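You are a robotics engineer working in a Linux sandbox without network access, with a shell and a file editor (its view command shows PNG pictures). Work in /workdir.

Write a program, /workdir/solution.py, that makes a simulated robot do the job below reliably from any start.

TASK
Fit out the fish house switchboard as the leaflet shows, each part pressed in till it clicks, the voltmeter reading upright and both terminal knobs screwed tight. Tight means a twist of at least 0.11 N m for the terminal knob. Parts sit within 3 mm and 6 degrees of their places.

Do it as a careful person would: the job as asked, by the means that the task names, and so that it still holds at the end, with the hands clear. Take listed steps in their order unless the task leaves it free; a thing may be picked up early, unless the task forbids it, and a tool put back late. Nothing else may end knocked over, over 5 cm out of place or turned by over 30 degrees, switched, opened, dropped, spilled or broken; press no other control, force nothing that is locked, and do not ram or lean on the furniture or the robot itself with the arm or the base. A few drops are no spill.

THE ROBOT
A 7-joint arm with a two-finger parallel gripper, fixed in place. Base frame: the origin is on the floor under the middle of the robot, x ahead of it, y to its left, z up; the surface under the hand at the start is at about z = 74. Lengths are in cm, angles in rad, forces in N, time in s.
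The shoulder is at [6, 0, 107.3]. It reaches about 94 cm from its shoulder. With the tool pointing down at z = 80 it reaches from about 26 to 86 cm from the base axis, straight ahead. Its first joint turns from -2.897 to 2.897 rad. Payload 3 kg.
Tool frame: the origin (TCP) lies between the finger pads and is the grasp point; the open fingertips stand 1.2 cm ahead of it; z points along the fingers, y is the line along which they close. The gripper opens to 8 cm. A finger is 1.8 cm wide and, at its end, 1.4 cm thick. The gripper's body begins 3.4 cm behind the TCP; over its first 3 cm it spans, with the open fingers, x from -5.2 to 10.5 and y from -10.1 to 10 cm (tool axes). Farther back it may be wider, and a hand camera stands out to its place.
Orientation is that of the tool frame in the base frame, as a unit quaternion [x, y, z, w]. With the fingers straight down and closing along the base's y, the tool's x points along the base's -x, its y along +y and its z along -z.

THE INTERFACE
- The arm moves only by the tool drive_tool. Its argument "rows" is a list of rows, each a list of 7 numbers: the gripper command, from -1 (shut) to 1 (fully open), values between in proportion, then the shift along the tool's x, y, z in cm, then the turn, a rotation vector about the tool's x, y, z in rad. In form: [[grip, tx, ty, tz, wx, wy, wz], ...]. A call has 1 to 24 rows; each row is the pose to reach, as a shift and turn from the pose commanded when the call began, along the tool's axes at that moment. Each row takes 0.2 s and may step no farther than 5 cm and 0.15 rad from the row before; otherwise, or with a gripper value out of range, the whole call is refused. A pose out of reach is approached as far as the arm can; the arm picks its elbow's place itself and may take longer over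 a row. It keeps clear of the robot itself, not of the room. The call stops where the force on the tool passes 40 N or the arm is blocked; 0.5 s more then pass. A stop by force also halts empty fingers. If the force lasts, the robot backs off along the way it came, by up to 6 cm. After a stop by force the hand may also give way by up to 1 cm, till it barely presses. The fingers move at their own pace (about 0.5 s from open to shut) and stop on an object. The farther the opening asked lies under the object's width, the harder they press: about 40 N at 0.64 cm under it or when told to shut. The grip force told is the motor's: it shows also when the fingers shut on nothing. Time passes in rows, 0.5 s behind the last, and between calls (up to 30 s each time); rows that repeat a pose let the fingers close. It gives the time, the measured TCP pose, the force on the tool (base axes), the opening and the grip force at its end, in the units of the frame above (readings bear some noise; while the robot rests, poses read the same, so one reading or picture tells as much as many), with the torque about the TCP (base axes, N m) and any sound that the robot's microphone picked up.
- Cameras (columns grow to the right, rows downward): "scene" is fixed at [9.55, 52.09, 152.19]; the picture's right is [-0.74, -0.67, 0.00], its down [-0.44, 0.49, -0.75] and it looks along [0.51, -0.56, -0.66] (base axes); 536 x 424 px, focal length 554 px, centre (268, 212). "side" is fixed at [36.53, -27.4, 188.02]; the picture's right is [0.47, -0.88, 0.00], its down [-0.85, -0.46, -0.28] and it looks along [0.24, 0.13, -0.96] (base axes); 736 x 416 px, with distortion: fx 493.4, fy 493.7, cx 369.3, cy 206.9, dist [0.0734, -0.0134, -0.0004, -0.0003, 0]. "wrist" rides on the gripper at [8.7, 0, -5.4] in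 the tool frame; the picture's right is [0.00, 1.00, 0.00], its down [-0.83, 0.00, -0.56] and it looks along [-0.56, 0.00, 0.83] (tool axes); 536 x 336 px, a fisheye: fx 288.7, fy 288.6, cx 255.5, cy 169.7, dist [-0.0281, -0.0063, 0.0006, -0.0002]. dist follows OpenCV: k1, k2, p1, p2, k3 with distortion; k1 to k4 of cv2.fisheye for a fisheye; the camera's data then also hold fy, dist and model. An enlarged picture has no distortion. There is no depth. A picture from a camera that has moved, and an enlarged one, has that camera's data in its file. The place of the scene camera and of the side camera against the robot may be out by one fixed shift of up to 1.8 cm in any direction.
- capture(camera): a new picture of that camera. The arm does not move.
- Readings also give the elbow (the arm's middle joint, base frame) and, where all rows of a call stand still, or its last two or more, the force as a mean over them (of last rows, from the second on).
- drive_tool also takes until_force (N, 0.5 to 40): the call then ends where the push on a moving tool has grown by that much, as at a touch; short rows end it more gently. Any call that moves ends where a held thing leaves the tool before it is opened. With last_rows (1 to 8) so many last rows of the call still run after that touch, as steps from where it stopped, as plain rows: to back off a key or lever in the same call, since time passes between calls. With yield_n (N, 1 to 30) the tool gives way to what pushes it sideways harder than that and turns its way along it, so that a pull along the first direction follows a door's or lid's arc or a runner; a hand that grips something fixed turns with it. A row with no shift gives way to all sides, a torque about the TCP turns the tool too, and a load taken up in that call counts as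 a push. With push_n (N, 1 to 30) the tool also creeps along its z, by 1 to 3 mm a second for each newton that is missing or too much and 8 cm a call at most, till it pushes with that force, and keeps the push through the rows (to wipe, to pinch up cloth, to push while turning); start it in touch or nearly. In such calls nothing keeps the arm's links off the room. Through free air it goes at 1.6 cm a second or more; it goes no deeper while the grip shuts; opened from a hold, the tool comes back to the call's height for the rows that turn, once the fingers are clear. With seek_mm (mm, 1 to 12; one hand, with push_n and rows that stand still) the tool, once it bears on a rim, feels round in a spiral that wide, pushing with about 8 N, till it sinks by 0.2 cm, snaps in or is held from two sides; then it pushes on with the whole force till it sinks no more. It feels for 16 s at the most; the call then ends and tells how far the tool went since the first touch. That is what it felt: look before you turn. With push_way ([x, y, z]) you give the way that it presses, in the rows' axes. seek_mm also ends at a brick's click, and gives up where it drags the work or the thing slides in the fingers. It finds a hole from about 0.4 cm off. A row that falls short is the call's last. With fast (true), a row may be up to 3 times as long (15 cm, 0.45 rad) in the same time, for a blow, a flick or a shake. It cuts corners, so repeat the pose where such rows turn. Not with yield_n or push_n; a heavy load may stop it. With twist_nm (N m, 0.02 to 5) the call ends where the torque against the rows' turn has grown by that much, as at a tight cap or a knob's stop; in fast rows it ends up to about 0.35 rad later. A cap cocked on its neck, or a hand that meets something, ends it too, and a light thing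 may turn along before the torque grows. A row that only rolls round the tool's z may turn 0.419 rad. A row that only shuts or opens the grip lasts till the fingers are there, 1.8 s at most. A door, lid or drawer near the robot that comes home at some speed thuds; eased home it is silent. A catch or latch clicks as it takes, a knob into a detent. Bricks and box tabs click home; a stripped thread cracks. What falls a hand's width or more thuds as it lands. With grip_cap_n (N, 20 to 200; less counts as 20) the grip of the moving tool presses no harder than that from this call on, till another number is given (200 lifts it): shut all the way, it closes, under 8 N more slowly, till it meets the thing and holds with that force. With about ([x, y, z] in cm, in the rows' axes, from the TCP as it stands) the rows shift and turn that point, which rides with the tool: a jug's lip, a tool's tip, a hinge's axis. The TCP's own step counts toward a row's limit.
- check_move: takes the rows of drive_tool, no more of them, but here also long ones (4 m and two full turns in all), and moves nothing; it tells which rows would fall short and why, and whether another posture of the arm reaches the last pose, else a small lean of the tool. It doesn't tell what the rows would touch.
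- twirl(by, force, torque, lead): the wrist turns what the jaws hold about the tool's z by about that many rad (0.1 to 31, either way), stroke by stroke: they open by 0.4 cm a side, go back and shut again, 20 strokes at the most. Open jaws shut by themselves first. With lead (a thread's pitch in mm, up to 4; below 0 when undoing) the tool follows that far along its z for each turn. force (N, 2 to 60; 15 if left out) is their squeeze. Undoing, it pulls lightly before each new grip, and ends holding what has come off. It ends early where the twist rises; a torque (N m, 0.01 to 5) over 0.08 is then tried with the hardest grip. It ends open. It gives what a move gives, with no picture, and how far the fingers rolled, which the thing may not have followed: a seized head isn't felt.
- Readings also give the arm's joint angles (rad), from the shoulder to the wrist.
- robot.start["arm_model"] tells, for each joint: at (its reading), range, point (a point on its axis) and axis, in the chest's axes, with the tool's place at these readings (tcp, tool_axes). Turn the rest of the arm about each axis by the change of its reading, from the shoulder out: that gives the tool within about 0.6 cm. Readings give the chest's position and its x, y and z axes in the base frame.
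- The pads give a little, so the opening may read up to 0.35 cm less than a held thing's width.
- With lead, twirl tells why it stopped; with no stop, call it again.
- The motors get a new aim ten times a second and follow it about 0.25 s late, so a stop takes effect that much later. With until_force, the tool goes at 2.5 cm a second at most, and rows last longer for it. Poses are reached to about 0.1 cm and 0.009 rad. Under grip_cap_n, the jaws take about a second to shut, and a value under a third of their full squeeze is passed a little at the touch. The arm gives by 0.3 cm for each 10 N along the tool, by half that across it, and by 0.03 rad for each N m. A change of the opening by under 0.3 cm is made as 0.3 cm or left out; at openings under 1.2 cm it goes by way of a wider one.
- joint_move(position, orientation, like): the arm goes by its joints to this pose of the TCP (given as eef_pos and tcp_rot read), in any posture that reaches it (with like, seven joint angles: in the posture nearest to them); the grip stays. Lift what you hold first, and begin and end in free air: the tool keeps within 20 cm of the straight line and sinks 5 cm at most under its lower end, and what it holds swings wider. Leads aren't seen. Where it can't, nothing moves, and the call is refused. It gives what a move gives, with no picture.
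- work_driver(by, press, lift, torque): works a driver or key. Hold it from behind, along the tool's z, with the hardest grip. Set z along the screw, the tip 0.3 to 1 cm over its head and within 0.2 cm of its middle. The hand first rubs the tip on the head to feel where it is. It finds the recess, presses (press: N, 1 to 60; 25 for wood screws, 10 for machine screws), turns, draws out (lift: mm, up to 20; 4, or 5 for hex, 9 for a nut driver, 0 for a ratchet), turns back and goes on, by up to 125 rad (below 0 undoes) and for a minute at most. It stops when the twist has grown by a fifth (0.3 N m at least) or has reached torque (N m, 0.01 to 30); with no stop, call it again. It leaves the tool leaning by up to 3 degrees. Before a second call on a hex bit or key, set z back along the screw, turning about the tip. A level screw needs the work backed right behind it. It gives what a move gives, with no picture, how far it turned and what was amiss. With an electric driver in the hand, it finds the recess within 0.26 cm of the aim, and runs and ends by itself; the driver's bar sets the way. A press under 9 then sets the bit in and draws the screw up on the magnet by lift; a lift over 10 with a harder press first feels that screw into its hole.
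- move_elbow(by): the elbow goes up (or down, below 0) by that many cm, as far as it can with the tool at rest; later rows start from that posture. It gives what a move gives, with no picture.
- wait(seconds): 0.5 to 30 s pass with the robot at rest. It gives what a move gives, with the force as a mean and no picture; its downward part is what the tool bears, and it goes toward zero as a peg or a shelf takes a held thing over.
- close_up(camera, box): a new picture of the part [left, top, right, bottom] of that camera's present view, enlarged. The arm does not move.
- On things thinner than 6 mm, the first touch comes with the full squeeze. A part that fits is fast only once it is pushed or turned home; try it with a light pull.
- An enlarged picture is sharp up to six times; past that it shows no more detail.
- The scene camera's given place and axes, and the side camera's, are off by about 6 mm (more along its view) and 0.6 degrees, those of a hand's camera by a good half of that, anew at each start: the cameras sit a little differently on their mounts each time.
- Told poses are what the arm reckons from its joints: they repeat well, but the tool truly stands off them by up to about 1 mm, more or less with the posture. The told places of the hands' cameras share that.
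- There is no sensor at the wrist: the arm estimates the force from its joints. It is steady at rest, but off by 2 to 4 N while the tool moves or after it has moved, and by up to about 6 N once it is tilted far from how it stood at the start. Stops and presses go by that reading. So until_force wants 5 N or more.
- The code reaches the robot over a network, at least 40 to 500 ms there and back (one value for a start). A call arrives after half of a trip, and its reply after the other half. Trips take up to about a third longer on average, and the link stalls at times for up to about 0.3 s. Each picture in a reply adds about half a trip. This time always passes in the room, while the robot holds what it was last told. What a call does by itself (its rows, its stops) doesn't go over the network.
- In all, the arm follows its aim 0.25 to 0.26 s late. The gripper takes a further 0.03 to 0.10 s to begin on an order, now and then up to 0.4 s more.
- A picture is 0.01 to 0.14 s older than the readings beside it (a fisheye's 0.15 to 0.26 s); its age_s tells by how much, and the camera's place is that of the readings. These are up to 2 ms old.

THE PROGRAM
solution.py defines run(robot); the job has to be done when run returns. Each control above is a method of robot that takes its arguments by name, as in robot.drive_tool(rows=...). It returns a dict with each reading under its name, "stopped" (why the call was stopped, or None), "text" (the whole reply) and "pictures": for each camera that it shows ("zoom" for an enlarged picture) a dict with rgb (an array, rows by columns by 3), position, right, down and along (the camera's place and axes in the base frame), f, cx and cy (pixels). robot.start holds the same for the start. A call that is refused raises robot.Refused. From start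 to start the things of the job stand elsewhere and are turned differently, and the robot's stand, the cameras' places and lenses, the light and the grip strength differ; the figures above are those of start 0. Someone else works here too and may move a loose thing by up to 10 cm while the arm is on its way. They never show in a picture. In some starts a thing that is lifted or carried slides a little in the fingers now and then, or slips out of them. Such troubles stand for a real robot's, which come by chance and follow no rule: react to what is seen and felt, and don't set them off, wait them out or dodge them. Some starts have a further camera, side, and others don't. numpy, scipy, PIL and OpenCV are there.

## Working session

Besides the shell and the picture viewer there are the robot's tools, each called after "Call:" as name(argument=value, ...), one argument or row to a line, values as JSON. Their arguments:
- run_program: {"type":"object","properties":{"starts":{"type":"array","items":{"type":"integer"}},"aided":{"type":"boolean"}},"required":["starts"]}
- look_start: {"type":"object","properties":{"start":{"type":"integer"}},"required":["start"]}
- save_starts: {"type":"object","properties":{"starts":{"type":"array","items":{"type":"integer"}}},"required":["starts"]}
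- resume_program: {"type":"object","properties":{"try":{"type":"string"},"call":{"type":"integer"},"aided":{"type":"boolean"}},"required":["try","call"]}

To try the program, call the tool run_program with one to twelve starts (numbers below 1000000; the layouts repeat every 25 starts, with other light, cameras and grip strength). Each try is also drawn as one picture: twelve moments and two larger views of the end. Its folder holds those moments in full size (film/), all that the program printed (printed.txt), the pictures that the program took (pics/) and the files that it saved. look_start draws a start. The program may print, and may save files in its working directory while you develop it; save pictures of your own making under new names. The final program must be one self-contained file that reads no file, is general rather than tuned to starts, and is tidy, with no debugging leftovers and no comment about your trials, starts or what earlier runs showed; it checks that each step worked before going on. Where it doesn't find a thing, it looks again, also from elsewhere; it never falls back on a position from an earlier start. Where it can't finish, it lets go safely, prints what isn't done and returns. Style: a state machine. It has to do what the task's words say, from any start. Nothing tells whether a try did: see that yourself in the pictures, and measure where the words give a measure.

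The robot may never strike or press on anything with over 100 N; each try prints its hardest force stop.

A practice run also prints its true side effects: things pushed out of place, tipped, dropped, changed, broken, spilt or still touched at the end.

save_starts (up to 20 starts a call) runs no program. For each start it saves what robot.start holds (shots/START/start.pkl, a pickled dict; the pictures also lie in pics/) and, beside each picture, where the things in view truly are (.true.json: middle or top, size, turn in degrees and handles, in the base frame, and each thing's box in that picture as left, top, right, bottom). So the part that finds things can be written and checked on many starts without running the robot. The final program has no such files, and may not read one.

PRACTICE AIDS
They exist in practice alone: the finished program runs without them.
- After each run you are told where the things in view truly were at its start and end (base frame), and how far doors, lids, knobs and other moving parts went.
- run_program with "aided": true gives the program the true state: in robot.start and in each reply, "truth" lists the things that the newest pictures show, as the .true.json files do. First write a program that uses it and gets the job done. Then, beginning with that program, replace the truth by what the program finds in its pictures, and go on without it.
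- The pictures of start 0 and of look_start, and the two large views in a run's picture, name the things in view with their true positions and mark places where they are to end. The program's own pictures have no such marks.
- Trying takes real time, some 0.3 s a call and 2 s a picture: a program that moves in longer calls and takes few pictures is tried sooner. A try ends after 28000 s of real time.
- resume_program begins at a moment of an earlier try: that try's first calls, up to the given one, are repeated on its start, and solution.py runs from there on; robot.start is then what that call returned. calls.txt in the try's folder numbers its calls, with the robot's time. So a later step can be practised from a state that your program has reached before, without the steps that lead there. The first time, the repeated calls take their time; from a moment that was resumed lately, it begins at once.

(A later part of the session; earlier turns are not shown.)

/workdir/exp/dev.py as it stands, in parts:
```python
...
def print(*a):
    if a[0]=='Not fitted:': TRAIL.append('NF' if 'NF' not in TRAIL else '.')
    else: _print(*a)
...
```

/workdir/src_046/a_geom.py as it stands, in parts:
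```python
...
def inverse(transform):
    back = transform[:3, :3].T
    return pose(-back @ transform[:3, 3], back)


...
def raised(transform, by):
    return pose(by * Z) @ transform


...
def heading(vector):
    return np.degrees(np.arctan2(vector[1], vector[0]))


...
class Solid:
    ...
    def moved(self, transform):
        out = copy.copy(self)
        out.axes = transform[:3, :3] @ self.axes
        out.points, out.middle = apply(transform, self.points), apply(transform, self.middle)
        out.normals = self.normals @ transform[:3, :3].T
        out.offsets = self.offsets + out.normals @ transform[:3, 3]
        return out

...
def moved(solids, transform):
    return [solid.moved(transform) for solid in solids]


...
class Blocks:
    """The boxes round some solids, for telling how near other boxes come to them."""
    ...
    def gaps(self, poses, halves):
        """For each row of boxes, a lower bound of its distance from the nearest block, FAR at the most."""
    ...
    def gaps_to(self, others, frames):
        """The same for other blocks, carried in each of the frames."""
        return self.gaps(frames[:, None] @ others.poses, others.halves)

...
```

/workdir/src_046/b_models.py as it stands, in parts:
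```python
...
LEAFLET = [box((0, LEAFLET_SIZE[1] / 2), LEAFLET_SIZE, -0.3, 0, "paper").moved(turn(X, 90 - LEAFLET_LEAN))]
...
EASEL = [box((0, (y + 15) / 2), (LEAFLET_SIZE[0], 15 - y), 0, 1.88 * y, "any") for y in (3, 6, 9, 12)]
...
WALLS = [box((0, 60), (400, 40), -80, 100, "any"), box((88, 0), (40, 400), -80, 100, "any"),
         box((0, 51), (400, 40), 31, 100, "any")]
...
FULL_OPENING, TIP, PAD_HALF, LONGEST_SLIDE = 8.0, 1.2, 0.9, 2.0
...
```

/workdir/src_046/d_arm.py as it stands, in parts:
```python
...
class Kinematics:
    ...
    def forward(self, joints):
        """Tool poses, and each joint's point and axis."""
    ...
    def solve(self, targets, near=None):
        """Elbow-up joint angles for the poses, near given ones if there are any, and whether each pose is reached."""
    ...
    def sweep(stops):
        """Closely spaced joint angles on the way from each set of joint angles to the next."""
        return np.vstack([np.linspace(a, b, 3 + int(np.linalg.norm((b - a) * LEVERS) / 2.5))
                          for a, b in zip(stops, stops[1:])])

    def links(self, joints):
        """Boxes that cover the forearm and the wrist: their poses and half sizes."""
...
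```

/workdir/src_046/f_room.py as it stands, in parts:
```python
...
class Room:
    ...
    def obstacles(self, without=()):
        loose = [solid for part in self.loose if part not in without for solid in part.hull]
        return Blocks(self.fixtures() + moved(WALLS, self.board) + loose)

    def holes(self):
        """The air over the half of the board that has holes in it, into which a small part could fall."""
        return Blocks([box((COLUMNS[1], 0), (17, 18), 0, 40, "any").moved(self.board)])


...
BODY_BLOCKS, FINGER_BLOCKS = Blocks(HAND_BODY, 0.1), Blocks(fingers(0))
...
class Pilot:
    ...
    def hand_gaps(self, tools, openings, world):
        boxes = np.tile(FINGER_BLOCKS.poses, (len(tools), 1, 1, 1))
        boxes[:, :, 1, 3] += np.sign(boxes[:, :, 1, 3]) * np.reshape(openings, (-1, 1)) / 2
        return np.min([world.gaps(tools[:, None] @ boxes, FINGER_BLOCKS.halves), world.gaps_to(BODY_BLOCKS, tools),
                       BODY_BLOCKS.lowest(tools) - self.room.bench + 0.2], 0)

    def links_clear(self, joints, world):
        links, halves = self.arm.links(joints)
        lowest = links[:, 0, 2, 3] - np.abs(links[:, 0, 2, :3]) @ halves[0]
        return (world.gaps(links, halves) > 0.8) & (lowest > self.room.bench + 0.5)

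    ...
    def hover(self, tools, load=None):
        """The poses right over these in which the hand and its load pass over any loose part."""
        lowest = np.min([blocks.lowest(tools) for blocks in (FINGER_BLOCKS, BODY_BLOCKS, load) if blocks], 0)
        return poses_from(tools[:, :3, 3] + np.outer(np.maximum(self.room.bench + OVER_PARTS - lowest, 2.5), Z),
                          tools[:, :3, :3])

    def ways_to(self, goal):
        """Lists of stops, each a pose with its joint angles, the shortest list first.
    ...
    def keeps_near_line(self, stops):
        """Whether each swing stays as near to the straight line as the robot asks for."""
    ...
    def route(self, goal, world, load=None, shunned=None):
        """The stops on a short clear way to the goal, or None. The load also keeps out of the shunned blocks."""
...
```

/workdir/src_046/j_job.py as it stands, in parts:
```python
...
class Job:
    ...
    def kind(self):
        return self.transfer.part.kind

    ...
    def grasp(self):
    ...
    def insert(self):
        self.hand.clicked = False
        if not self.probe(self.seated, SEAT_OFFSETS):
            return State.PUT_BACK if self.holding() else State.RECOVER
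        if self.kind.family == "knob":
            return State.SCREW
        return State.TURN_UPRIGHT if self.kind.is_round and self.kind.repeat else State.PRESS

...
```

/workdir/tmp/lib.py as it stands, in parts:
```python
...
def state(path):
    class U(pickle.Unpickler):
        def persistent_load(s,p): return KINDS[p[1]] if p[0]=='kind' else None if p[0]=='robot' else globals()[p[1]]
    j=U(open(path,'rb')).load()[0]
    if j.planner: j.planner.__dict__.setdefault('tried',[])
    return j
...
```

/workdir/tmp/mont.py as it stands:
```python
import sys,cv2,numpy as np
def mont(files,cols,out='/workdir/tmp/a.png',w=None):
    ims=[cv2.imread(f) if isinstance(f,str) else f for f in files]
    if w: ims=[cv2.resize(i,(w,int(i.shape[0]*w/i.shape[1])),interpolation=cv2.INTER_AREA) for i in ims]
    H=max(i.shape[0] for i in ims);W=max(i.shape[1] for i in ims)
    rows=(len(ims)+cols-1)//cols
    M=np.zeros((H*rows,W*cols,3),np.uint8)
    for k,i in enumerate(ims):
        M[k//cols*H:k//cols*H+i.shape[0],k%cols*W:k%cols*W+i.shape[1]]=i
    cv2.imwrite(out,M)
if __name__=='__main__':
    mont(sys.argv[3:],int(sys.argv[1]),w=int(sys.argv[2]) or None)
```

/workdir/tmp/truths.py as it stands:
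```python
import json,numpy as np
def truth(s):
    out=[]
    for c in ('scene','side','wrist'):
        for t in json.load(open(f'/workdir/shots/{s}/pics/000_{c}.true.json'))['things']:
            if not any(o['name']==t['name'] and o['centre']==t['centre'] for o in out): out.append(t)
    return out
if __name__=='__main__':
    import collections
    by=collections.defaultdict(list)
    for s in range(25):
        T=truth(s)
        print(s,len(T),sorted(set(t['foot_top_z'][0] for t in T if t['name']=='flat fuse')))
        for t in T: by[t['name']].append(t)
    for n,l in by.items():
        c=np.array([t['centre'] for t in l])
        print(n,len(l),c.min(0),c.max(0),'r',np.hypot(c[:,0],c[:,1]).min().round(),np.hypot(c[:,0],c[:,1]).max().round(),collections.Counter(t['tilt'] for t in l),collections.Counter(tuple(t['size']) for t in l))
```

```bash
cd /workdir && cat src/h_planner.py; cat exp/dev.py; cat tmp/dev.sh
```

```text
# ---------------------------------------------------------------- planning

PAD = np.array(list(itertools.product(np.linspace(-PAD_HALF, PAD_HALF, 19), np.linspace(-PAD_HALF, TIP, 22))))
LOOSE_TILTS, FITTING_TILTS = (0, 6, 12, 18, 24, 32, 44, 47, 50, -6, -12, -24), (0, 8, 16, -8, 24)
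SHORTFALLS = (0, 8, 16, 24, 30)
THIN, JAW_PLAY, RELEASE, DRAG = 0.45, 1.3, 0.85, 5.0


@dataclass
class Grasp:
    """A tool pose for taking a part at some spot. Its width is None where the jaws meet the part askew."""
    tool: np.ndarray
    spot: np.ndarray
    width: float
    opening: float
    cost: float


@dataclass
class Transfer:
    """One journey of a part, onto the "board", "rack" or "bench" or as a "drag", and how many will follow it."""
    part: Part
    grasp: Grasp
    goal: np.ndarray
    onto: str
    cost: float
    to_follow: int

    @property
    def held(self):
        """The part's pose in the tool's frame."""
        return inverse(self.grasp.tool) @ self.part.pose


def tools_of(grasps):
    return np.reshape([grasp.tool for grasp in grasps], (-1, 4, 4))


def pinch(spot, across, up, tilt, rise, clearance):
    """The tool pose whose pads cover a spot that lies so high over a floor, with their corners clear of that floor."""
    ahead = np.cross(up, across)
    sine, cosine = np.sin(np.radians(tilt)), np.cos(np.radians(tilt))
    heights = PAD @ (sine, -cosine)
    lift = max(clearance - heights.min(), rise - heights.mean())
    covering = PAD[heights + lift < max(2 * rise, clearance + THIN)]
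    place = spot + (lift - rise) * up - (covering @ (cosine, sine)).mean() * ahead
    return pose(place, np.c_[ahead, across, -up]) @ turn(Y, tilt)


def fitting_grasps(part, tilt):
    """Grasps from above that leave free all that goes into the board."""
    return [Grasp(part.pose @ pinch(grip.height * Z, side * grip.axis, Z, tilt, grip.height, grip.height - 0.35),
                  apply(part.pose, grip.height * Z), grip.width, min(grip.width + JAW_PLAY, FULL_OPENING), 0)
            for grip in part.kind.grips if grip.firm for side in (1, -1)]


def loose_grasps(part, yaws=()):
    """Grasps with level jaws: at the part's grips and, askew, across its middle along the given headings."""
    corners, floor = apply(part.pose, part.kind.points), part.floor
    lines = [(part.pose[:3, :3] @ grip.axis, apply(part.pose, grip.height * Z), grip.width) for grip in part.kind.grips]
    lines = [(unit(across * (1, 1, 0)), spot, width) for across, spot, width in lines if abs(across[2]) < 0.14]
    lines += [(turn(Z, yaw)[:3, 0], part.middle, None) for yaw in yaws]
    grasps = []
    for (across, spot, width), side, tilt in itertools.product(lines, (1, -1), LOOSE_TILTS):
        rise = spot[2] - floor
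        span = 2 * np.abs((corners - spot) @ across).max()
        tool = pinch(spot, side * across, Z, tilt, rise, 0 if rise < THIN else 0.2)
        may_spin_out = part.kind.family == "fuse" and 0.37 < abs(across @ part.pose[:3, 0]) < 0.73
        cost = abs(tilt) / 25 + (0 if width else 4 + 3 * span / part.kind.radius + 6 * may_spin_out)
        if span < FULL_OPENING - 0.5:
            grasps.append(Grasp(tool, spot, width, min(span + JAW_PLAY, FULL_OPENING), cost))
    return grasps


def scant_grasps(part, grasps):
    """The grasps with less play in the jaws, and shifted every way in which the pads' rims still catch the part."""
    floor, top = part.floor, apply(part.pose, part.kind.points)[:, 2].max()
    can_rise = top - floor > 1.4 and not (part.kind.is_round and 25 < part.slant < 155)
    heights = np.arange(floor + 0.025, top, 0.05)
    scant = []
    for grasp, rise in itertools.product(grasps, (0, 1) if can_rise else (0,)):
        lifted = raised(grasp.tool, rise * (top - 0.8 - FINGER_BLOCKS.lowest(grasp.tool[None])[0]))
        ahead, line = np.cross(Z, lifted[:3, 1]), grasp.spot * (1, 1, 0) + np.outer(heights, Z)
        for shift in np.arange(-1.25, 1.3, 0.25):
            on_pad = (line - lifted[:3, 3] - shift * ahead) @ lifted[:3, :3]
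            covered = 0.05 * ((np.abs(on_pad[:, 0]) < PAD_HALF - 0.1) & (np.abs(on_pad[:, 2]) < TIP - 0.05)).sum()
            if covered >= min(0.5, 0.45 * (top - floor)):
                scant.append(Grasp(pose(shift * ahead) @ lifted, grasp.spot, None if rise else grasp.width,
                                   grasp.opening - JAW_PLAY / 2, grasp.cost + 4 * abs(shift) + rise))
    return scant


def turned_over(part, grasp, slant, height):
    """The part, turned about the jaws' line to a slant and set on z = 0, which lies at a height over the floor.

    A squat part, or one that is laid down, may be let go short of that slant and of the floor: it topples
    the rest of the way. None is returned if the hand would hit the floor.
    """
    across, axis = grasp.tool[:3, 1], part.pose[:3, 2]
    whole = wrapped(slant - np.degrees(np.arctan2(np.cross(Z, axis) @ across, axis[2])))
    topples = slant != 0 or part.kind.family in ("knob", "cover")
    for short in SHORTFALLS if topples else SHORTFALLS[:1]:
        attitude = part.kind.settled(turn(across, whole - np.sign(whole) * short) @ pose(axes=part.pose[:3, :3]))
        tool = (attitude @ inverse(part.pose) @ grasp.tool)[None]
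        fall = max(0, -FINGER_BLOCKS.lowest(tool)[0] - height)
        if fall < (0.4 if topples else 0.05) and BODY_BLOCKS.lowest(tool)[0] + height + fall > 0.2 * topples:
            return raised(attitude, fall)
    return None


class Planner:
    """Works out a part's next journey.

    An upright part is fitted. One that lies is first stood up, a fuse in the rack, and one on its head is
    first laid down. A part that can't be taken in the way that this needs is first shifted to a better spot.
    """

    def __init__(self, pilot):
        self.pilot, self.room = pilot, pilot.room
        self.failed, self.tried, self.taken = [], [], []

    def next_journey(self, parts, seat):
        """The journey that brings one of the parts nearest to the seat, or None."""
        plans = [plan for plan in (self.plan(part, seat) for part in parts) if plan]
        if plans:
            return min(plans, key=lambda plan: 20 * plan.to_follow + plan.cost)
        shifts = (self.shifting(part, self.room.obstacles([part])) for part in parts)
        drags = (self.dragging(part, self.room.obstacles([part])) for part in parts if not self.room.is_on_rack(part))
        resorts = itertools.chain(drags, shifts) if len(self.tried) % 3 == 2 else itertools.chain(shifts, drags)
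        return self.clearing(parts, seat) or next(filter(None, resorts), None)

    def plan(self, part, seat, without=()):
        """The part's next journey, with the likeliest sort of grasp that serves, or None."""
        world = self.room.obstacles([part, *without])
        if part.slant < 25:
            tilts = FITTING_TILTS[:1] if part.kind.family == "knob" else FITTING_TILTS
            choices = (self.fittings(part, seat, tilt, world) for tilt in tilts)
        else:
            choices = (self.turnings(part, self.grasps(part, scant), world) for scant in (False, True))
        for onward in filter(None, choices):
            for best in self.best_grasps(part, [t.grasp for t in onward], world, [t.cost for t in onward]):
                return onward[best]
            shift = None if self.room.is_in_slot(part) else self.shifting(part, world, onward)
            if shift:
                return shift
        return None

    def clearing(self, parts, seat):
        """A journey that takes another part out of the way of one of these."""
        for part in parts:
            spots = [part.middle] + [self.room.rack[:3, 3]] * (part.kind.family == "fuse")
            others = sorted((other for other in self.room.loose if other is not part),
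                            key=lambda other: np.linalg.norm(np.subtract(spots, other.middle), axis=1).min())[:6]
            for count in range(1, len(others) + 1):
                wanted = self.plan(part, seat, others[:count])
                if wanted:
                    poses = (wanted.grasp.tool, wanted.goal @ inverse(wanted.held))
                    kept = [solid for tool in poses for solid in moved(HAND_BODY + fingers(wanted.grasp.opening), tool)]
                    kept = Blocks(kept)
                    gaps = {other: kept.gaps_to(Blocks(other.kind.hull), other.pose[None]) for other in others[:count]}
                    for other in sorted(gaps, key=gaps.get):
                        transfer = self.shifting(other, self.room.obstacles([other]), kept_free=kept)
                        if transfer:
                            return transfer
        return None

    def reachable(self, tools, gaps, costs, world, wanted=1):
        """The indices of the cheapest few poses that have room for the hand and that the arm gets to from above."""
        order = np.argsort(costs + 2 * np.maximum(1.2 - gaps, 0))
        order, found = order[((gaps > 0.15) & self.pilot.arm.within_span(tools))[order]], []
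        for batch in np.array_split(order, len(order) // 80 + 1) if len(order) else []:
            both = np.concatenate([tools[batch], self.pilot.hover(tools[batch])])
            found += list(batch[self.pilot.arm_fits(both, world).reshape(2, -1).all(0)])
            if len(found) >= wanted:
                break
        return found[:wanted]

    def grasps(self, part, scant, yaws=()):
        """The loose grasps in which the hand keeps clear of the part itself and of what it rests on."""
        grasps = loose_grasps(part, yaws)
        grasps = scant_grasps(part, grasps) if scant else grasps
        tools, openings = tools_of(grasps), [grasp.opening for grasp in grasps]
        itself = Blocks(part.solids)
        gaps = np.where(np.less(openings, FULL_OPENING), itself.gaps_to(BODY_BLOCKS, tools),
                        self.pilot.hand_gaps(tools, openings, itself))
        gaps = np.minimum(gaps, BODY_BLOCKS.lowest(tools) - part.floor)
        return [grasp for grasp, gap in zip(grasps, gaps) if gap > 0.18]

    def best_grasps(self, part, grasps, world, costs, wanted=1, spare=0.15):
        """The indices of the cheapest few grasps that can be made where the part is."""
        if not grasps:
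            return []
        tools, openings = tools_of(grasps), [grasp.opening for grasp in grasps]
        lift = pose(0.45 * Z * (part.floor > self.room.bench + 0.5))
        gaps = self.pilot.hand_gaps(lift @ tools, openings, world) + 0.05 - spare
        return self.reachable(tools, gaps, self.with_failures(tools, costs), world, wanted)

    def with_failures(self, tools, costs):
        """The costs of some poses, with those of getting there and of being like a pose that has failed."""
        costs = np.array(costs) + self.pilot.efforts(tools)
        for tool in self.failed:
            unlike = (np.abs(tools - tool)[:, :3] / (1, 1, 1, 5)).max((1, 2))
            costs += 6 * (unlike < 0.3) + 6 * (unlike < 0.05)
        return costs

    def fittings(self, part, seat, tilt, world):
        """All grasps of that tilt with which the upright part could be put on its seat."""
        goals = np.array([seat @ turn(Z, yaw) for yaw in range(0, 360, part.kind.repeat or 45)])
        options = []
        for grasp in fitting_grasps(part, tilt):
            tools = goals @ inverse(part.pose) @ grasp.tool
            gaps = self.pilot.hand_gaps(pose(0.3 * Z) @ tools, grasp.width + RELEASE, world)
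            costs = self.pilot.efforts(tools, grasp.tool) + np.maximum(0.8 - gaps, 0) + abs(tilt)
            options += [Transfer(part, grasp, goals[i], "board", costs[i], 0)
                        for i in self.reachable(tools, gaps, costs, world)]
        return options

    def turnings(self, part, grasps, world):
        """Those of the grasps with which the part could be stood up or, from its head, laid down."""
        kind, options = part.kind, []
        slants = [0] if part.slant < 135 else np.multiply((1, -1), angle_between(kind.rests[1][:3, 2], Z))
        for grasp, slant in itertools.product(grasps, slants):
            into_rack = kind.family == "fuse" and slant == 0
            attitude = turned_over(part, grasp, slant, (RACK_HEIGHT - kind.depth) * into_rack)
            if attitude is None:
                continue
            option = (self.placing(part, grasp, self.rack_goals(part), "rack", world, 0.6) if into_rack
                      else self.placing(part, grasp, self.bench_goals(kind, attitude, world), "bench", world))
            if option:
                on_edge = kind.family == "fuse" and abs(attitude[2, 0]) > 0.7
                option.cost += grasp.cost + abs(abs(slant) - angle_between(attitude[:3, 2], Z)) / 5 + 10 * on_edge
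                options.append(option)
        return options

    def shifting(self, part, world, onward=(), kept_free=None):
        """A journey over the bench, to a spot where one of the onward journeys can begin."""
        goals = self.bench_goals(part.kind, part.kind.settled(pose(axes=part.pose[:3, :3])), world)
        if kept_free:
            goals = goals[kept_free.gaps_to(Blocks(part.kind.hull), goals) > 2]
        if onward:
            good = set()
            for transfer in sorted(onward, key=lambda transfer: transfer.cost)[::len(onward) // 4 + 1]:
                tools = goals @ inverse(transfer.held)
                gaps = np.minimum(world.gaps_to(BODY_BLOCKS, tools), world.gaps_to(FINGER_BLOCKS, tools) - 1) - 1.3
                good.update(self.reachable(tools, gaps, self.detours(part, goals), world, 60))
            goals = goals[sorted(good)]
        for scant in (False, True) if len(goals) else ():
            grasps = self.grasps(part, scant, heading(self.room.board[:3, 0]) + np.arange(0, 180, 10))
            for i in self.best_grasps(part, grasps, world, [grasp.cost for grasp in grasps], 8, 0 if scant else 0.15):
                transfer = self.placing(part, grasps[i], goals, "bench", world)
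                if transfer:
                    transfer.to_follow = 1 + scant + max([0] + [other.to_follow for other in onward])
                    return transfer
        return None

    def dragging(self, part, world):
        """A pull with the shut fingertips on top of a part that the jaws can't take, to where it has more room.

        It goes toward the part's foot if it can, so that one that stands on a narrow side topples the right way.
        """
        shape, shares = Blocks(part.kind.solids), np.linspace(0, 1, 6)
        paths = np.array([[pose(share * DRAG * turn(Z, yaw)[:3, 0]) for share in shares] for yaw in range(0, 360, 15)])
        places = (paths @ raised(part.pose, 0.25)).reshape(-1, 4, 4)
        gaps = world.gaps_to(shape, places).reshape(len(paths), -1)
        over_holes = self.room.holes().gaps_to(shape, places).reshape(len(paths), -1)[:, -1] < 0
        far = np.linalg.norm((paths[:, -1] @ part.pose)[:, :2, 3] - self.pilot.arm.shoulder[:2], axis=1) - 70
        costs = np.maximum(far, 0) / 2 + 6 * over_holes - gaps.sum(1) + paths[:, -1, :3, 3] @ part.pose[:3, 2] / 2
        top = np.r_[part.middle[:2], apply(part.pose, part.kind.points)[:, 2].max()]
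        shifts = [0 * X] + [part.kind.radius / 2 * turn(Z, yaw)[:3, 0] for yaw in range(0, 360, 45)]
        tools, efforts = [], []
        for yaw, tilt, shift in itertools.product(range(0, 360, 15), (0, 15, 30, 45, -15), shifts):
            tool = leaning((0, 0, 0), yaw, tilt)
            tools.append(pose(top + shift - apply(tool, (-np.sign(tilt) * PAD_HALF, 0, TIP))) @ tool)
            efforts.append(abs(tilt) / 5 + 8 * np.linalg.norm(shift) / part.kind.radius)
        tools = np.array(tools)
        for way in [way for way in np.argsort(costs) if gaps[way].min() > min(gaps[way, 0], 0.2) - 0.05][:6]:
            along = (paths[way, :, None] @ tools).reshape(-1, 4, 4)
            room_for_hand = self.pilot.hand_gaps(along, 0, world).reshape(len(shares), -1).min(0)
            for i in self.reachable(tools, room_for_hand, self.with_failures(tools, efforts), world, 8):
                if self.pilot.arm_fits(paths[way, 1:] @ tools[i], world).all():
                    return Transfer(part, Grasp(tools[i], top, None, 0, 0), paths[way, -1] @ part.pose, "drag", 0, 3)
        return None

    def putting_back(self, transfer, held):
        """The journey to a free spot of the bench for a part in the jaws, turned as it was taken."""
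        part, world = transfer.part, self.room.obstacles()
        attitude = pose(axes=transfer.grasp.tool[:3, :3] @ held[:3, :3])
        part = Part(part.kind, pose(self.pilot.hand.aim[:3, 3]) @ attitude)
        grasp = Grasp(part.pose @ inverse(held), part.middle, transfer.grasp.width, transfer.grasp.opening, 0)
        goals = self.bench_goals(part.kind, part.kind.settled(attitude), world)
        return self.placing(part, grasp, goals, "bench", world, 0.4)

    def rack_goals(self, part):
        goals = [self.room.rack @ pose((*slot, 0)) @ turn(Z, yaw) for slot in RACK_SLOTS for yaw in (0, 180)]
        others = [other.middle for other in self.room.loose if other is not part]
        return np.reshape([goal for goal in goals if all(np.linalg.norm(other - goal[:3, 3]) > 3 for other in others)],
                          (-1, 4, 4))

    def bench_goals(self, kind, attitude, world):
        """Poses in free spots of the bench, at a handy distance from the arm and away from the bench's edge."""
        spots = poses_from([self.room.on_bench(x, y) for x in range(-52, 53, 4) for y in range(-33, 12, 4)], np.eye(3))
        distances = np.linalg.norm(spots[:, :2, 3] - self.pilot.arm.shoulder[:2], axis=1)
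        free = (distances > 43) & (distances < 72) & (world.gaps(spots[:, None], [kind.radius] * 3) > 2)
        for place in self.taken:
            free &= np.linalg.norm(spots[:, :3, 3] - place, axis=1) > 14
        spots = spots[free]
        return (spots[:, None] @ np.array([turn(Z, yaw) @ attitude for yaw in range(0, 360, 30)])).reshape(-1, 4, 4)

    def detours(self, part, goals):
        """What each goal costs for being out of the way, too near the arm to be taken from above, or tried before."""
        places = (part.middle, self.room.board[:3, 3], self.pilot.arm.shoulder, *self.tried)
        there, onward, out, *tried = (np.linalg.norm((goals[:, :3, 3] - place)[:, :2], axis=1) for place in places)
        return (there + onward) / 20 + np.maximum(50 - out, 0) + sum(5 * (distance < 6) for distance in tried)

    def placing(self, part, grasp, goals, onto, world, short=0.0):
        """The journey to the best of the goals, or None. The hand may stop short of them by some height."""
        if not len(goals):
            return None
        tools = pose(short * Z) @ goals @ inverse(part.pose) @ grasp.tool
        gaps = self.pilot.hand_gaps(tools, grasp.opening, world) - 0.1
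        costs = self.pilot.efforts(tools, grasp.tool) + self.detours(part, goals)
        for i in self.reachable(tools, gaps, costs, world):
            return Transfer(part, grasp, goals[i], onto, costs[i] + 2 * max(1.2 - gaps[i], 0), 1 + (part.slant > 135))
        return None


# ================= dev harness =================
import pickle, time, io, traceback, os
np.set_printoptions(precision=2,suppress=True,linewidth=200)
KINDS = list(dict.fromkeys(kind for kind, _ in STEPS))
LOG=[]; DEV={'calls':0,'pics':0,'views':[],'t':0}
def log(*a):
    s=' '.join(str(x) for x in a); LOG.append(s)
    with open('log.txt','a') as f: f.write(s+'\n')
class Pk(pickle.Pickler):
    def persistent_id(s,o):
        if isinstance(o,Kind): return ('kind',KINDS.index(o))
        if isinstance(o,Spy): return ('robot',0)
        if isinstance(o,type) and globals().get(o.__name__) is o and o.__module__==Job.__module__: return ('cls',o.__name__)
def unpk(path,robot):
    class U(pickle.Unpickler):
        def persistent_load(s,p): return KINDS[p[1]] if p[0]=='kind' else robot if p[0]=='robot' else globals()[p[1]]
    return U(open(path,'rb')).load()
class Spy:
    def __init__(s,r): s.r=r; s.start=r.start; s.Refused=r.Refused
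    def __getattr__(s,n):
        def call(**k):
            try: r=getattr(s.r,n)(**k)
            except s.r.Refused as e: log('   REFUSED',n,e,str(k)[:300]); raise
            if DEV['calls']>CAP: raise Stop
            DEV['calls']+=1; DEV['t']=r.get('time_s',DEV['t'])
            if 'truth' in r: DEV['truth']=r['truth']
            if n=='drive_tool': DEV['last']='%d%s'%(len(k['rows']),'u' if 'until_force' in k else '')
            return r
        return call
def wrap(cls,name,after):
    old=getattr(cls,name) if cls else globals()[name]
    def new(*a,**k):
        out=old(*a,**k); after(out,*a,**k); return out
    if cls: setattr(cls,name,new)
    else: globals()[name]=new
_drive=Hand.drive
def drive(h,path,**o):
    path=list(path); out=_drive(h,path,**o); r=h.reply
    log('   c%d t%.0f rows %s'%(DEV['calls'],r['time_s'],DEV.get('last')),'at',h.pose[:3,3],'err',h.pose[:3,3]-path[-1][:3,3],'%.1f'%np.degrees(np.linalg.norm(as_six(inverse(path[-1])@h.pose)[3:])),'F',h.force,'w',h.opening,*(['M',np.array(r['ft_torque'])] if h.force[2]>8 else []),r.get('heard',''),'STOP '+out if out else '')
    return out
Hand.drive=drive
def _look(v,h,*a,**k):
    DEV['views'].append((DEV['calls'],None,v.f,v.centre,v.told,v.opening,h.lens.seating,h.lens.gains)); v.n=DEV['pics']; DEV['pics']+=1
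    log('   c%d look v%d'%(DEV['calls'],v.n),*a)
wrap(Hand,'look',_look)
wrap(Hand,'twirl',lambda o,h,*a: log('   c%d twirl'%DEV['calls'],h.pose[:3,3],o,{k:v for k,v in h.reply.items() if k in('fingers rolled','strokes','heard','ft_torque')}))
def pdesc(p): return None if p is None else '%s %s sl%.0f y%.0f'%(p.kind.name,p.middle,p.slant,heading(p.pose[:3,2] if 20<p.slant<160 else p.pose[:3,0]))
wrap(None,'recognise',lambda o,v,room,m,*a: log('    recognise at',m,'->',pdesc(o)))
wrap(None,'calibrate',lambda o,l,room,*a: log('    cal',as_six(l.seating)*[1,1,1,57,57,57],room.board[:3,3],round(heading(room.board[:3,0]),2),round(o,2)))
wrap(None,'find_leaflet',lambda o,v,room: log('    leaflet',None if o is None else ((inverse(room.board)@o)[:3,3],round(heading((inverse(room.board)@o)[:3,0]),1))))
def _settle(o,v,k,g,*a): DEV['settle']=o[1]
wrap(None,'settle',_settle)
wrap(Scout,'look_again',lambda o,s,p: log('    look_again',pdesc(p),'->',pdesc(o),'%.2f'%DEV['settle']))
wrap(None,'seen_in_hand',lambda o,v,k,h: log('    in hand',apply(o[0],k.middle)-apply(h,k.middle),np.degrees(as_six(o[0]@inverse(h))[3:]),'%.2f'%o[1]))
def _refine(o,solids,views,g,*a,**k):
    if solids is BOARD or solids is RACK: log('    %s fit'%('board' if solids is BOARD else 'rack'),o[1].values[:3],'%.2f'%np.degrees(o[1].values[5]),'%.2f len %.0f'%(o[1].support,o[1].length),o[0][:3,3])
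wrap(None,'refine',_refine)
wrap(Pilot,'route',lambda o,p,g,*a: o is None and log('    NO ROUTE to',g[:3,3]))
def _probe(o,j,tool,offs): log('    probe ->',o,(inverse(j.transfer.goal)[:3,:3]@(j.hand.pose-tool)[:3,3]))
wrap(Job,'probe',_probe)
def _swing(o,h,t,q,*a): log('   c%d t%.0f swing'%(DEV['calls'],h.reply['time_s']),'at',h.pose[:3,3],'err',h.pose[:3,3]-t[:3,3],'q',h.joints.round(1),'dq %.2f'%np.abs(q-h.joints).max(),'w',h.opening,h.reply.get('heard',''),h.reply['stopped'] or '')
wrap(Hand,'swing_to',_swing)
def _press(o,j): log('    press ->',o.name)
wrap(Job,'press',_press)
TRAIL=[]
class Stop(Exception): pass
def spy_state(st):
    name=st.name.lower(); old=getattr(Job,name)
    def new(j):
        if st in (State.CHOOSE,State.SURVEY) or st in SAVE_AT:
            r=j.hand.reply; j.hand.reply={k:v for k,v in r.items() if k!='pictures'}
            with open('st_%04d_%s.pkl'%(DEV['calls'],name),'wb') as f: Pk(f).dump((j,st.name))
            pickle.dump(DEV['views'],open('views.pkl','wb'))
        if st is State.CHOOSE and len(j.room.fitted)>=STOP_AFTER: raise Stop
        log('%s c%d t%.0f cpu%.0f'%(st.name,DEV['calls'],DEV['t'],time.process_time()))
        try: out=old(j)
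        except Stop: raise
        except Exception as e: TRAIL.append('EXC:%s@%d'%(type(e).__name__,DEV['calls'])); log(traceback.format_exc()); raise
        if st is State.CHOOSE and j.transfer and out is State.APPROACH:
            t=j.transfer; log('  >>',len(j.room.fitted),pdesc(t.part),'->',t.onto,t.goal[:3,3],'tilt %.0f'%np.degrees(np.arcsin(t.grasp.tool[2,0])),'width',t.grasp.width)
        if st is State.CHECK: TRAIL.append('[%d]'%len(j.room.fitted) if j.is_fast else 'LOOSE@%d'%DEV['calls'])
        if st is State.CARRY: TRAIL.append(j.transfer.onto[:2])
        if out in (State.PUT_BACK,State.RECOVER,State.PRESS_ON_TOP) or (out is State.FINISH and len(j.room.fitted)<18) or (out is State.SURVEY and st not in (State.SURVEY,State.CALIBRATE)): TRAIL.append('%s>%s@%d'%(st.name,out.name,DEV['calls']))
        return out
    setattr(Job,name,new)
SAVE_AT=(State.ALIGN,State.APPROACH,State.SCREW); STOP_AFTER=99; CAP=4500; FIRST=0; RESUME=None
for st in State:
    if st is not State.DONE: spy_state(st)
_print=print
def print(*a):
    if a[0]=='Not fitted:': TRAIL.append('NF' if 'NF' not in TRAIL else '.')
    else: _print(*a)
def run(robot):
    spy=Spy(robot); t0=time.time()
    STEPS[:]=STEPS[FIRST:]+STEPS[:FIRST]
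    try:
        if RESUME:
            job,st=unpk(RESUME,spy); DEV['calls']=int(RESUME.split('st_')[-1][:4]); job.run(State[st])
        else: Job(spy).run()
    except Stop: pass
    except Exception: print(traceback.format_exc()[-400:]); log(traceback.format_exc())
    pickle.dump(DEV['views'],open('views.pkl','wb'))
    import re
    print(re.sub(r'(?:(?:be|ra|bo) )+',lambda m:str(len(m[0])//3) ,' '.join(TRAIL)).replace('] ',']')); print('calls',DEV['calls'],'pics',DEV['pics'],'t',DEV['t'],'cpu %.0f real %.0f'%(time.process_time(),time.time()-t0))
cd /workdir; cat src/*.py exp/dev.py > solution.py; for l in "$@"; do echo "$l" >> solution.py; done; python -m pyflakes solution.py 2>/dev/null | head; python -c "import ast;ast.parse(open('solution.py').read())"
```

```bash
cd /workdir && cat src/e_hand.py; cat lib.py 2>/dev/null || cat tmp/lib.py; ls runs/048_start140 | head -80 | tr '\n' ' '; sed -n 310,318p runs/048_start140/calls.txt | cut -c1-400
```

```text
# ---------------------------------------------------------------- the hand

ROW_SHIFT, ROW_TURN, ROWS_A_CALL = 4.5, 0.13, 24
SIDE_GIVE = 0.016

# A press goes by these depths under the touch and steps for a row. The last one is brisk, to outrun the force stop.
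PRESSES = [(0.6, 0.3), (1.0, 0.3), (1.35, 0.3), (1.7, 0.3), (2.0, 0.3), (2.9, 1.0)]
WRIST_PICTURE, WRIST_CENTRE, WRIST_F = (536, 336), np.array([255.5, 169.7]), 288.7


def straight(start, end, step=ROW_SHIFT):
    """Evenly spaced poses from just after the start up to the end."""
    shift = end[:3, 3] - start[:3, 3]
    spin = Rotation.from_matrix(end[:3, :3] @ start[:3, :3].T).as_rotvec()
    count = max(1, int(np.ceil(max(np.linalg.norm(shift) / step, np.linalg.norm(spin) / ROW_TURN))))
    shares = np.arange(1, count + 1)[:, None] / count
    turns = Rotation.from_rotvec(shares * spin).as_matrix()
    return list(poses_from(start[:3, 3] + shares * shift, turns @ start[:3, :3]))


class Hand:
    """The robot's controls in terms of poses, with its newest readings."""

    def __init__(self, robot):
        self.robot, self.arm, self.lens = robot, Kinematics(robot.start), Lens()
        self.asked, self.clicked, self.is_gentle = FULL_OPENING, False, False
        self.note(robot.start)
        self.aim = self.pose

    def note(self, reply):
        self.reply = reply
        self.pose = pose(reply["eef_pos"], Rotation.from_quat(reply["tcp_rot"]).as_matrix())
        self.joints, self.force = np.array(reply["joint angles"]), np.array(reply["ft_force"])
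        self.opening = reply["gripper_width"]
        self.clicked |= "snap" in str(reply.get("heard"))
        self.steady = False
        return reply["stopped"]

    def drive(self, path, **options):
        """Goes through the poses, a row for each, and tells why it was stopped, if it was."""
        path = list(path)
        while path:
            sixes = [as_six(inverse(self.aim) @ target) for target in path[:ROWS_A_CALL]]
            steps = np.linalg.norm(np.diff(sixes, axis=0)[:, 3:], axis=1)
            count = 1 + np.argmax(np.r_[steps > 0.148, True])
            rows = [[2 * self.asked / FULL_OPENING - 1, *six.tolist()] for six in sixes[:count]]
            if self.note(self.robot.drive_tool(rows=rows, **options)):
                self.aim = self.pose
                return self.reply["stopped"]
            self.aim, path = path[count - 1], path[count:]
        return None

    def move(self, target, step=ROW_SHIFT, **options):
        return self.drive(straight(self.aim, target, step), **options)

    def arrived(self):
        miss = as_six(inverse(self.aim) @ self.pose)
        if self.reply["stopped"] or np.linalg.norm(miss[:3]) > 0.4 or np.linalg.norm(miss[3:]) > 0.025:
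            self.aim = self.pose
            return False
        return True

    def glide_to(self, target, step=ROW_SHIFT, **options):
        """Goes straight through free air, and tells whether it got there."""
        self.move(target, step, **options)
        return self.arrived()

    def swing_to(self, target, joints, splits=2):
        """Goes by the joints through free air, in parts if the whole is refused, and tells whether it got there."""
        if self.asked > 0 and abs(self.asked - self.opening) > 0.4:
            self.drive([self.aim])
        try:
            self.note(self.robot.joint_move(position=target[:3, 3].tolist(), like=joints.tolist(),
                                            orientation=Rotation.from_matrix(target[:3, :3]).as_quat().tolist()))
        except self.robot.Refused:
            halfway = (self.joints + joints) / 2
            return (splits > 0 and self.swing_to(self.arm.forward(halfway[None])[0][0], halfway, splits - 1)
                    and self.swing_to(target, joints, splits - 1))
        self.aim = target
        return self.arrived()

    def command_jaws(self, opening):
        """Sets the opening that goes with the coming moves."""
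        self.asked = float(np.clip(opening, 0, FULL_OPENING))

    def set_jaws(self, opening, gently=False):
        self.command_jaws(opening)
        self.drive([self.aim], **({"grip_cap_n": 20 if gently else 200} if gently != self.is_gentle else {}))
        self.is_gentle = gently

    def feel_down(self, lowest, step):
        """Sinks step by step, down to a height at the most, and tells whether something bears the hand."""
        while self.aim[2, 3] > lowest + 0.01:
            stopped = self.move(raised(self.aim, -min(step, self.aim[2, 3] - lowest)), 0.25)
            if stopped or self.pose[2, 3] - self.aim[2, 3] > 0.14:
                return True
        return False

    def ease(self):
        """Takes off a push."""
        if np.linalg.norm((self.pose - self.aim)[:3, 3]) > 0.08:
            self.move(pose(self.pose[:3, 3], self.aim[:3, :3]))

    def sink(self, lowest):
        """Pushes down lightly, giving way to the sides, as long as the hand sinks and is over a height."""
        before = np.inf
        while lowest < self.pose[2, 3] < before - 0.05:
            before = self.pose[2, 3]
            self.move(pose((*SIDE_GIVE * self.force[:2], before - 0.65 - self.aim[2, 3])) @ self.aim, 0.3)

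    def press(self):
        """Presses down harder and harder, giving way to the sides, and tells whether something clicked."""
        touching, slant = pose(self.pose[:3, 3], self.aim[:3, :3]), np.zeros(2)
        for depth, step in PRESSES:
            for _ in range(3):
                if self.clicked:
                    return True
                height = touching[2, 3]
                if not self.move(pose((*slant * depth, -depth)) @ touching, step):
                    slant += SIDE_GIVE * self.force[:2] / depth
                touching[2, 3] = min(height, self.pose[2, 3])
                if touching[2, 3] > height - 0.2:
                    break
        return self.clicked

    def twirl(self, by, torque, pitch):
        """Turns what the jaws hold along its thread. Tells how far, and whether the twist stopped it."""
        stopped = self.note(self.robot.twirl(by=by, force=15, torque=torque, lead=pitch * float(np.sign(by))))
        self.aim = self.pose
        self.command_jaws(self.opening)
        return abs(self.reply["fingers rolled"]), "torque" in str(stopped)

    def tighten(self, degrees, torque):
        """Reaches back with open jaws, shuts them hard and turns slowly, up to a twist."""
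        start = self.aim
        self.move(start @ turn(Z, -degrees))
        self.set_jaws(0)
        self.drive([start @ turn(Z, back) for back in np.linspace(-degrees, 0, 15)], twist_nm=torque)

    def look(self, point=None, half=None):
        """An enlarged wrist picture: of all that lies ahead, or of so many cm round a point."""
        if not self.steady:
            self.note(self.robot.wait(seconds=0.5))
            self.steady = True
        frame = [55, 0, 456, 320]
        if point is not None:
            ahead = apply(inverse(self.pose @ CAMERA_MOUNT @ self.lens.seating), point)
            middle = WRIST_CENTRE + WRIST_F * unit(ahead[:2]) * np.radians(angle_between(ahead, Z))
            size = np.clip(WRIST_F * np.arctan(half / np.linalg.norm(ahead)), 25, 160)
            middle = np.clip(middle, (size, 12), np.subtract(WRIST_PICTURE, (size, 12)))
            sizes = np.array([size, min(size, middle[1], WRIST_PICTURE[1] - middle[1])])
            frame = [int(edge) for edge in (*(middle - sizes), *(middle + sizes))]
        picture = self.robot.close_up(camera="wrist", box=frame)["pictures"]["zoom"]
        return View(picture, self.lens, self.pose, self.opening)


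import pickle,sys,glob,time,json
sys.path.insert(0,'/workdir/tmp')
from mont import mont
from truths import truth
for f in sorted(glob.glob('/workdir/src/*.py')): exec(compile(open(f).read(),f,'exec'))
KINDS = list(dict.fromkeys(kind for kind, _ in STEPS))
np.set_printoptions(precision=2,suppress=True,linewidth=200)
PAL={'wood':(90,130,170),'red':(0,0,255),'orange':(0,128,255),'yellow':(0,255,255),'green':(0,200,0),'blue':(255,0,0),'dark':(0,0,0),'pale':(255,255,255)}
def toneimg(t): return (t@np.array([PAL[k] for k in TONES])).astype(np.uint8)
def draw(view,solids,T,im=None,col=(0,255,0),sp=0.1):
    im=view.raw[:,:,::-1].copy() if im is None else im
    P,_,_=outline(solids,apply(inverse(T),view.eye),sp)
    for q in view.project(apply(T,P)):
        if np.abs(q).max()<2000: cv2.circle(im,tuple((q*16).astype(int)),8,col,-1,cv2.LINE_AA,4)
    return im
def mkview(rec,lens):
    name,raw,f,centre,told,opening=rec[:6]
    v=View(dict(rgb=raw,f=f,cx=centre[0]+.5,cy=centre[1]+.5,right=told[:3,0],down=told[:3,1],along=told[:3,2],position=told[:3,3]),lens,told@inverse(CAMERA_MOUNT),opening); v.name=name; return v
def load(path):
    D=pickle.load(open(path,'rb')); L=Lens(D['seating'],D['gains']); D['lens']=L; D['V']=[mkview(r,L) for r in D['views']]; return D
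def loadrun(d,name='survey.pkl'):
    D=pickle.load(open(f'{d}/{name}','rb')); L=Lens(D['seating'],D['gains']); D['lens']=L
    files=sorted(glob.glob(f'{d}/pics/*zoom*.png'),key=lambda f:int(f.split('/')[-1].split('_')[0])); assert len(files)==len(D['views']),(len(files),len(D['views']))
    D['V']=[mkview((r[0],cv2.imread(f)[:,:,::-1].copy(),*r[2:]),L) for r,f in zip(D['views'],files)]
    D['room']=Room(D['board'],D['leaflet'],D['rack']); return D
class Rb: Refused=Exception
def state(path):
    class U(pickle.Unpickler):
        def persistent_load(s,p): return KINDS[p[1]] if p[0]=='kind' else None if p[0]=='robot' else globals()[p[1]]
    j=U(open(path,'rb')).load()[0]
    if j.planner: j.planner.__dict__.setdefault('tried',[])
    return j
def state_at(d,call,kind='choose'):
    return state([f for f in sorted(glob.glob(d+'/st_*'+kind+'.pkl')) if int(f.split('st_')[-1][:4])<=call][-1])
def picfiles(d): return sorted(glob.glob(f'{d}/pics/*zoom*.png'),key=lambda f:int(f.split('/')[-1].split('_')[0]))
def runview(d,n):
    V=pickle.load(open(d+'/views.pkl','rb')); r=V[n]; F=picfiles(d)
    return mkview((r[0],cv2.imread(F[n+len(F)-len(V)])[:,:,::-1].copy(),*r[2:6]),Lens(r[6],r[7]))
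def sheet(ims,cols=4,w=380,out='/workdir/tmp/a.png'):
    ims=[cv2.resize(i,(w,w*i.shape[0]//i.shape[1]),interpolation=cv2.INTER_AREA) for i in ims]; ims+=[ims[0]*0]*(-len(ims)%cols)
    cv2.imwrite(out,np.vstack([np.hstack(ims[i:i+cols]) for i in range(0,len(ims),cols)]))
def rundir(a): return sorted(glob.glob('/workdir/runs/*'+a))[-1] if '_' in a else sorted(glob.glob('/workdir/runs/*_start'+a))[-1]
import os
_F=int(os.environ.get('FIRST',0)); STEPS[:]=STEPS[_F:]+STEPS[:_F]
calls.txt film film.png log.txt pics printed.txt solution.py st_0015_survey.pkl st_0022_survey.pkl st_0033_survey.pkl st_0039_survey.pkl st_0044_survey.pkl st_0052_approach.pkl st_0052_choose.pkl st_0052_survey.pkl st_0068_approach.pkl st_0068_choose.pkl st_0088_approach.pkl st_0088_choose.pkl st_0100_align.pkl st_0109_approach.pkl st_0109_choose.pkl st_0126_approach.pkl st_0126_choose.pkl st_0146_approach.pkl st_0146_choose.pkl st_0158_align.pkl st_0167_approach.pkl st_0167_choose.pkl st_0184_approach.pkl st_0184_choose.pkl st_0205_approach.pkl st_0205_choose.pkl st_0217_align.pkl st_0225_approach.pkl st_0225_choose.pkl st_0242_approach.pkl st_0242_choose.pkl st_0263_approach.pkl st_0263_choose.pkl st_0275_align.pkl st_0285_approach.pkl st_0285_choose.pkl st_0301_approach.pkl st_0301_choose.pkl st_0341_approach.pkl st_0341_choose.pkl st_0360_approach.pkl st_0360_choose.pkl st_0372_align.pkl st_0382_approach.pkl st_0382_choose.pkl st_0399_approach.pkl st_0399_choose.pkl st_0419_approach.pkl st_0419_choose.pkl st_0431_align.pkl st_0440_approach.pkl st_0440_choose.pkl st_0452_align.pkl st_0462_approach.pkl st_0462_choose.pkl st_0472_align.pkl st_0499_approach.pkl st_0499_choose.pkl st_0512_align.pkl st_0515_screw.pkl st_0529_approach.pkl st_0529_choose.pkl st_0540_align.pkl st_0543_screw.pkl st_0557_approach.pkl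 st_0557_choose.pkl st_0569_align.pkl st_0584_approach.pkl st_0584_choose.pkl st_0601_approach.pkl st_0601_choose.pkl st_0613_align.pkl st_0628_approach.pkl 310 410.1 s drive_tool
311 411.0 s drive_tool
312 412.0 s drive_tool
313 413.1 s drive_tool
314 414.2 s drive_tool
315 415.1 s drive_tool
316 416.2 s drive_tool
317 417.4 s drive_tool
318 418.5 s drive_tool
```

```bash
cd /workdir && cat > tmp/nr.py <<'E'
import sys; sys.path.insert(0,'/workdir'); sys.path.insert(0,'/workdir/tmp')
from lib import *
j=state('runs/048_start140/st_0301_approach.pkl'); t=j.transfer; h=j.hand
j.held=t.held; j.room.loose.remove(t.part)
P=j.pilot
h.aim=P.hover(t.grasp.tool[None],j.load)[0]; h.joints=h.arm.solve(h.aim)[0][0]; h.opening=1.79; h.asked=0
print(h.aim[:3,3],h.joints)
tool=t.goal@inverse(j.held); goal=raised(tool,j.kind.entry+LONGEST_SLIDE); print(goal[:3,3],h.arm.solve(goal))
world=j.room.obstacles(); load=j.load
print('ends',P.hand_gaps(np.array([h.aim,goal]),1.79,world), world.gaps_to(load,np.array([h.aim,goal])))
print('lowest',[b.lowest(np.array([h.aim,goal]))-j.room.bench for b in (FINGER_BLOCKS,BODY_BLOCKS,load)])
for stops in P.ways_to(goal)[:14]:
    joints=h.arm.sweep([a for _,a in stops]); tools=h.arm.forward(joints)[0]
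    lowest=min(b.lowest(tools).min() for b in (FINGER_BLOCKS,BODY_BLOCKS,load))-j.room.bench
    print(len(stops),stops[0][0][2,3].round(1),stops[-1][0][2,3].round(1),'low %.2f'%lowest,'gap %.2f %.2f'%(P.hand_gaps(tools,1.79,world).min(),world.gaps_to(load,tools).min()),P.links_clear(joints,world).all(),P.keeps_near_line(stops),stops[0][1],stops[-1][1])
print(P.route(goal,world,load,j.room.holes()) is not None)
E
OMP_NUM_THREADS=1 python tmp/nr.py; grep -c "NO ROUTE" runs/04[268]_*/log.txt | grep -v ':0'
```

```text
[ 56.61 -21.72  81.32] [-0.51  0.89  0.    1.41  0.26  1.68  0.25]
[59.29 -8.1  79.68] (array([[-0.12,  0.78, -0.  ,  1.63, -0.08,  1.42, -3.22]]), array([ True]))
ends [3.   2.45] [3.   1.33]
lowest [array([5.91, 4.24]), array([6.16, 3.04]), array([5.2 , 3.12])]
2 81.3 79.7 low 1.43 gap 1.63 0.85 True True [-0.5   0.89  0.    1.41  0.26  1.68  0.25] [-0.12  0.78 -0.    1.63 -0.08  1.42 -3.22]
2 81.7 81.7 low 2.52 gap 2.72 2.35 True True [-0.51  0.89  0.    1.41  0.26  1.68  0.25] [-0.12  0.74 -0.    1.64 -0.08  1.45 -3.23]
2 83.7 83.7 low 4.52 gap 3.00 3.00 False True [-0.51  0.85  0.    1.42  0.26  1.71  0.26] [-0.12  0.7  -0.    1.64 -0.08  1.48 -3.23]
3 81.3 79.7 low 1.68 gap 1.88 0.99 True True [-0.5   0.89  0.    1.41  0.26  1.68  0.25] [-0.12  0.78 -0.    1.63 -0.08  1.42 -3.22]
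3 81.3 79.7 low 1.68 gap 1.03 1.13 True True [-0.5   0.89  0.    1.41  0.26  1.68  0.25] [-0.12  0.78 -0.    1.63 -0.08  1.42 -3.22]
3 81.3 79.7 low 1.68 gap -0.07 0.97 True True [-0.5   0.89  0.    1.41  0.26  1.68  0.25] [-0.12  0.78 -0.    1.63 -0.08  1.42 -3.22]
2 86.7 86.7 low 7.52 gap 3.00 3.00 False True [-0.51  0.8   0.    1.43  0.26  1.75  0.27] [-0.12  0.65 -0.    1.64 -0.08  1.53 -3.23]
3 81.7 81.7 low 2.73 gap 2.93 2.46 True True [-0.51  0.89  0.    1.41  0.26  1.68  0.25] [-0.12  0.74 -0.    1.64 -0.08  1.45 -3.23]
3 81.3 79.7 low 1.69 gap 0.56 1.19 True True [-0.5   0.89  0.    1.41  0.26  1.68  0.25] [-0.12  0.78 -0.    1.63 -0.08  1.42 -3.22]
3 81.7 81.7 low 2.74 gap 2.24 2.80 True True [-0.51  0.89  0.    1.41  0.26  1.68  0.25] [-0.12  0.74 -0.    1.64 -0.08  1.45 -3.23]
3 81.7 81.7 low 2.71 gap 1.08 2.53 True True [-0.51  0.89  0.    1.41  0.26  1.68  0.25] [-0.12  0.74 -0.    1.64 -0.08  1.45 -3.23]
3 83.7 83.7 low 4.73 gap 3.00 3.00 False True [-0.51  0.85  0.    1.42  0.26  1.71  0.26] [-0.12  0.7  -0.    1.64 -0.08  1.48 -3.23]
3 81.7 81.7 low 2.78 gap 1.90 2.94 True True [-0.51  0.89  0.    1.41  0.26  1.68  0.25] [-0.12  0.74 -0.    1.64 -0.08  1.45 -3.23]
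3 83.7 83.7 low 4.76 gap 3.00 3.00 False True [-0.51  0.85  0.    1.42  0.26  1.71  0.26] [-0.12  0.7  -0.    1.64 -0.08  1.48 -3.23]
False
runs/042_start115/log.txt:1
runs/048_start140/log.txt:11
```

```bash
cd /workdir && grep -n -B2 -A8 "^WALLS" src/b_models.py; cat >> tmp/nr.py <<'E'
print('board',j.room.board[:3,3],heading(j.room.board[:3,0]),'leaflet',j.room.leaflet[:3,3])
for lift in (0,1,2,3,4,6,10,20,30):
    a=raised(h.aim,lift); q=h.arm.solve(a,h.joints)[0]; links,halves=h.arm.links(q)
    print(lift,links[0,:,:3,3],world.gaps(links,halves),[Blocks([w.moved(j.room.board)]).gaps(links,halves) for w in WALLS],Blocks(moved(LEAFLET+EASEL,j.room.leaflet)).gaps(links,halves))
E
OMP_NUM_THREADS=1 python tmp/nr.py | tail -19
```

```text
51-# The board is screwed to the middle of its bench. The walls and the shelf keep to these bounds round it.
52-BENCH_HALF = (68.0, 40.0)
53:WALLS = [box((0, 60), (400, 40), -80, 100, "any"), box((88, 0), (40, 400), -80, 100, "any"),
54-         box((0, 51), (400, 40), 31, 100, "any")]
55-
56-
57-@dataclass(frozen=True, eq=False)
58-class Grip:
59-    """A way to hold a part: the line along which the jaws close, the spot, the width there, and if it bears a push."""
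60-    axis: np.ndarray
61-    height: float
board [68.9  23.03 78.15] -89.93333158810012 leaflet [90.34 30.62 73.95]
0 [[ 61.9  -30.91 101.15]
 [ 46.99 -22.66 110.91]] [0.86] [array([3.]), array([0.86]), array([3.])] [3.]
1 [[ 61.89 -30.93 102.15]
 [ 46.87 -22.62 111.69]] [0.83] [array([3.]), array([0.83]), array([3.])] [3.]
2 [[ 61.87 -30.95 103.14]
 [ 46.74 -22.57 112.45]] [0.79] [array([3.]), array([0.79]), array([3.])] [3.]
3 [[ 61.85 -30.97 104.14]
 [ 46.62 -22.52 113.2 ]] [0.76] [array([3.]), array([0.76]), array([3.])] [3.]
4 [[ 61.84 -30.99 105.13]
 [ 46.49 -22.48 113.95]] [0.72] [array([3.]), array([0.72]), array([3.])] [3.]
6 [[ 61.8  -31.04 107.12]
 [ 46.24 -22.39 115.41]] [0.64] [array([3.]), array([0.64]), array([3.])] [3.]
10 [[ 61.72 -31.14 111.09]
 [ 45.74 -22.22 118.21]] [0.48] [array([3.]), array([0.48]), array([3.])] [3.]
20 [[ 61.48 -31.47 120.99]
 [ 44.68 -21.94 124.56]] [-0.02] [array([3.]), array([-0.02]), array([3.])] [3.]
30 [[ 61.15 -31.94 130.83]
 [ 44.18 -22.11 129.86]] [-0.71] [array([3.]), array([-0.71]), array([3.])] [3.]
```

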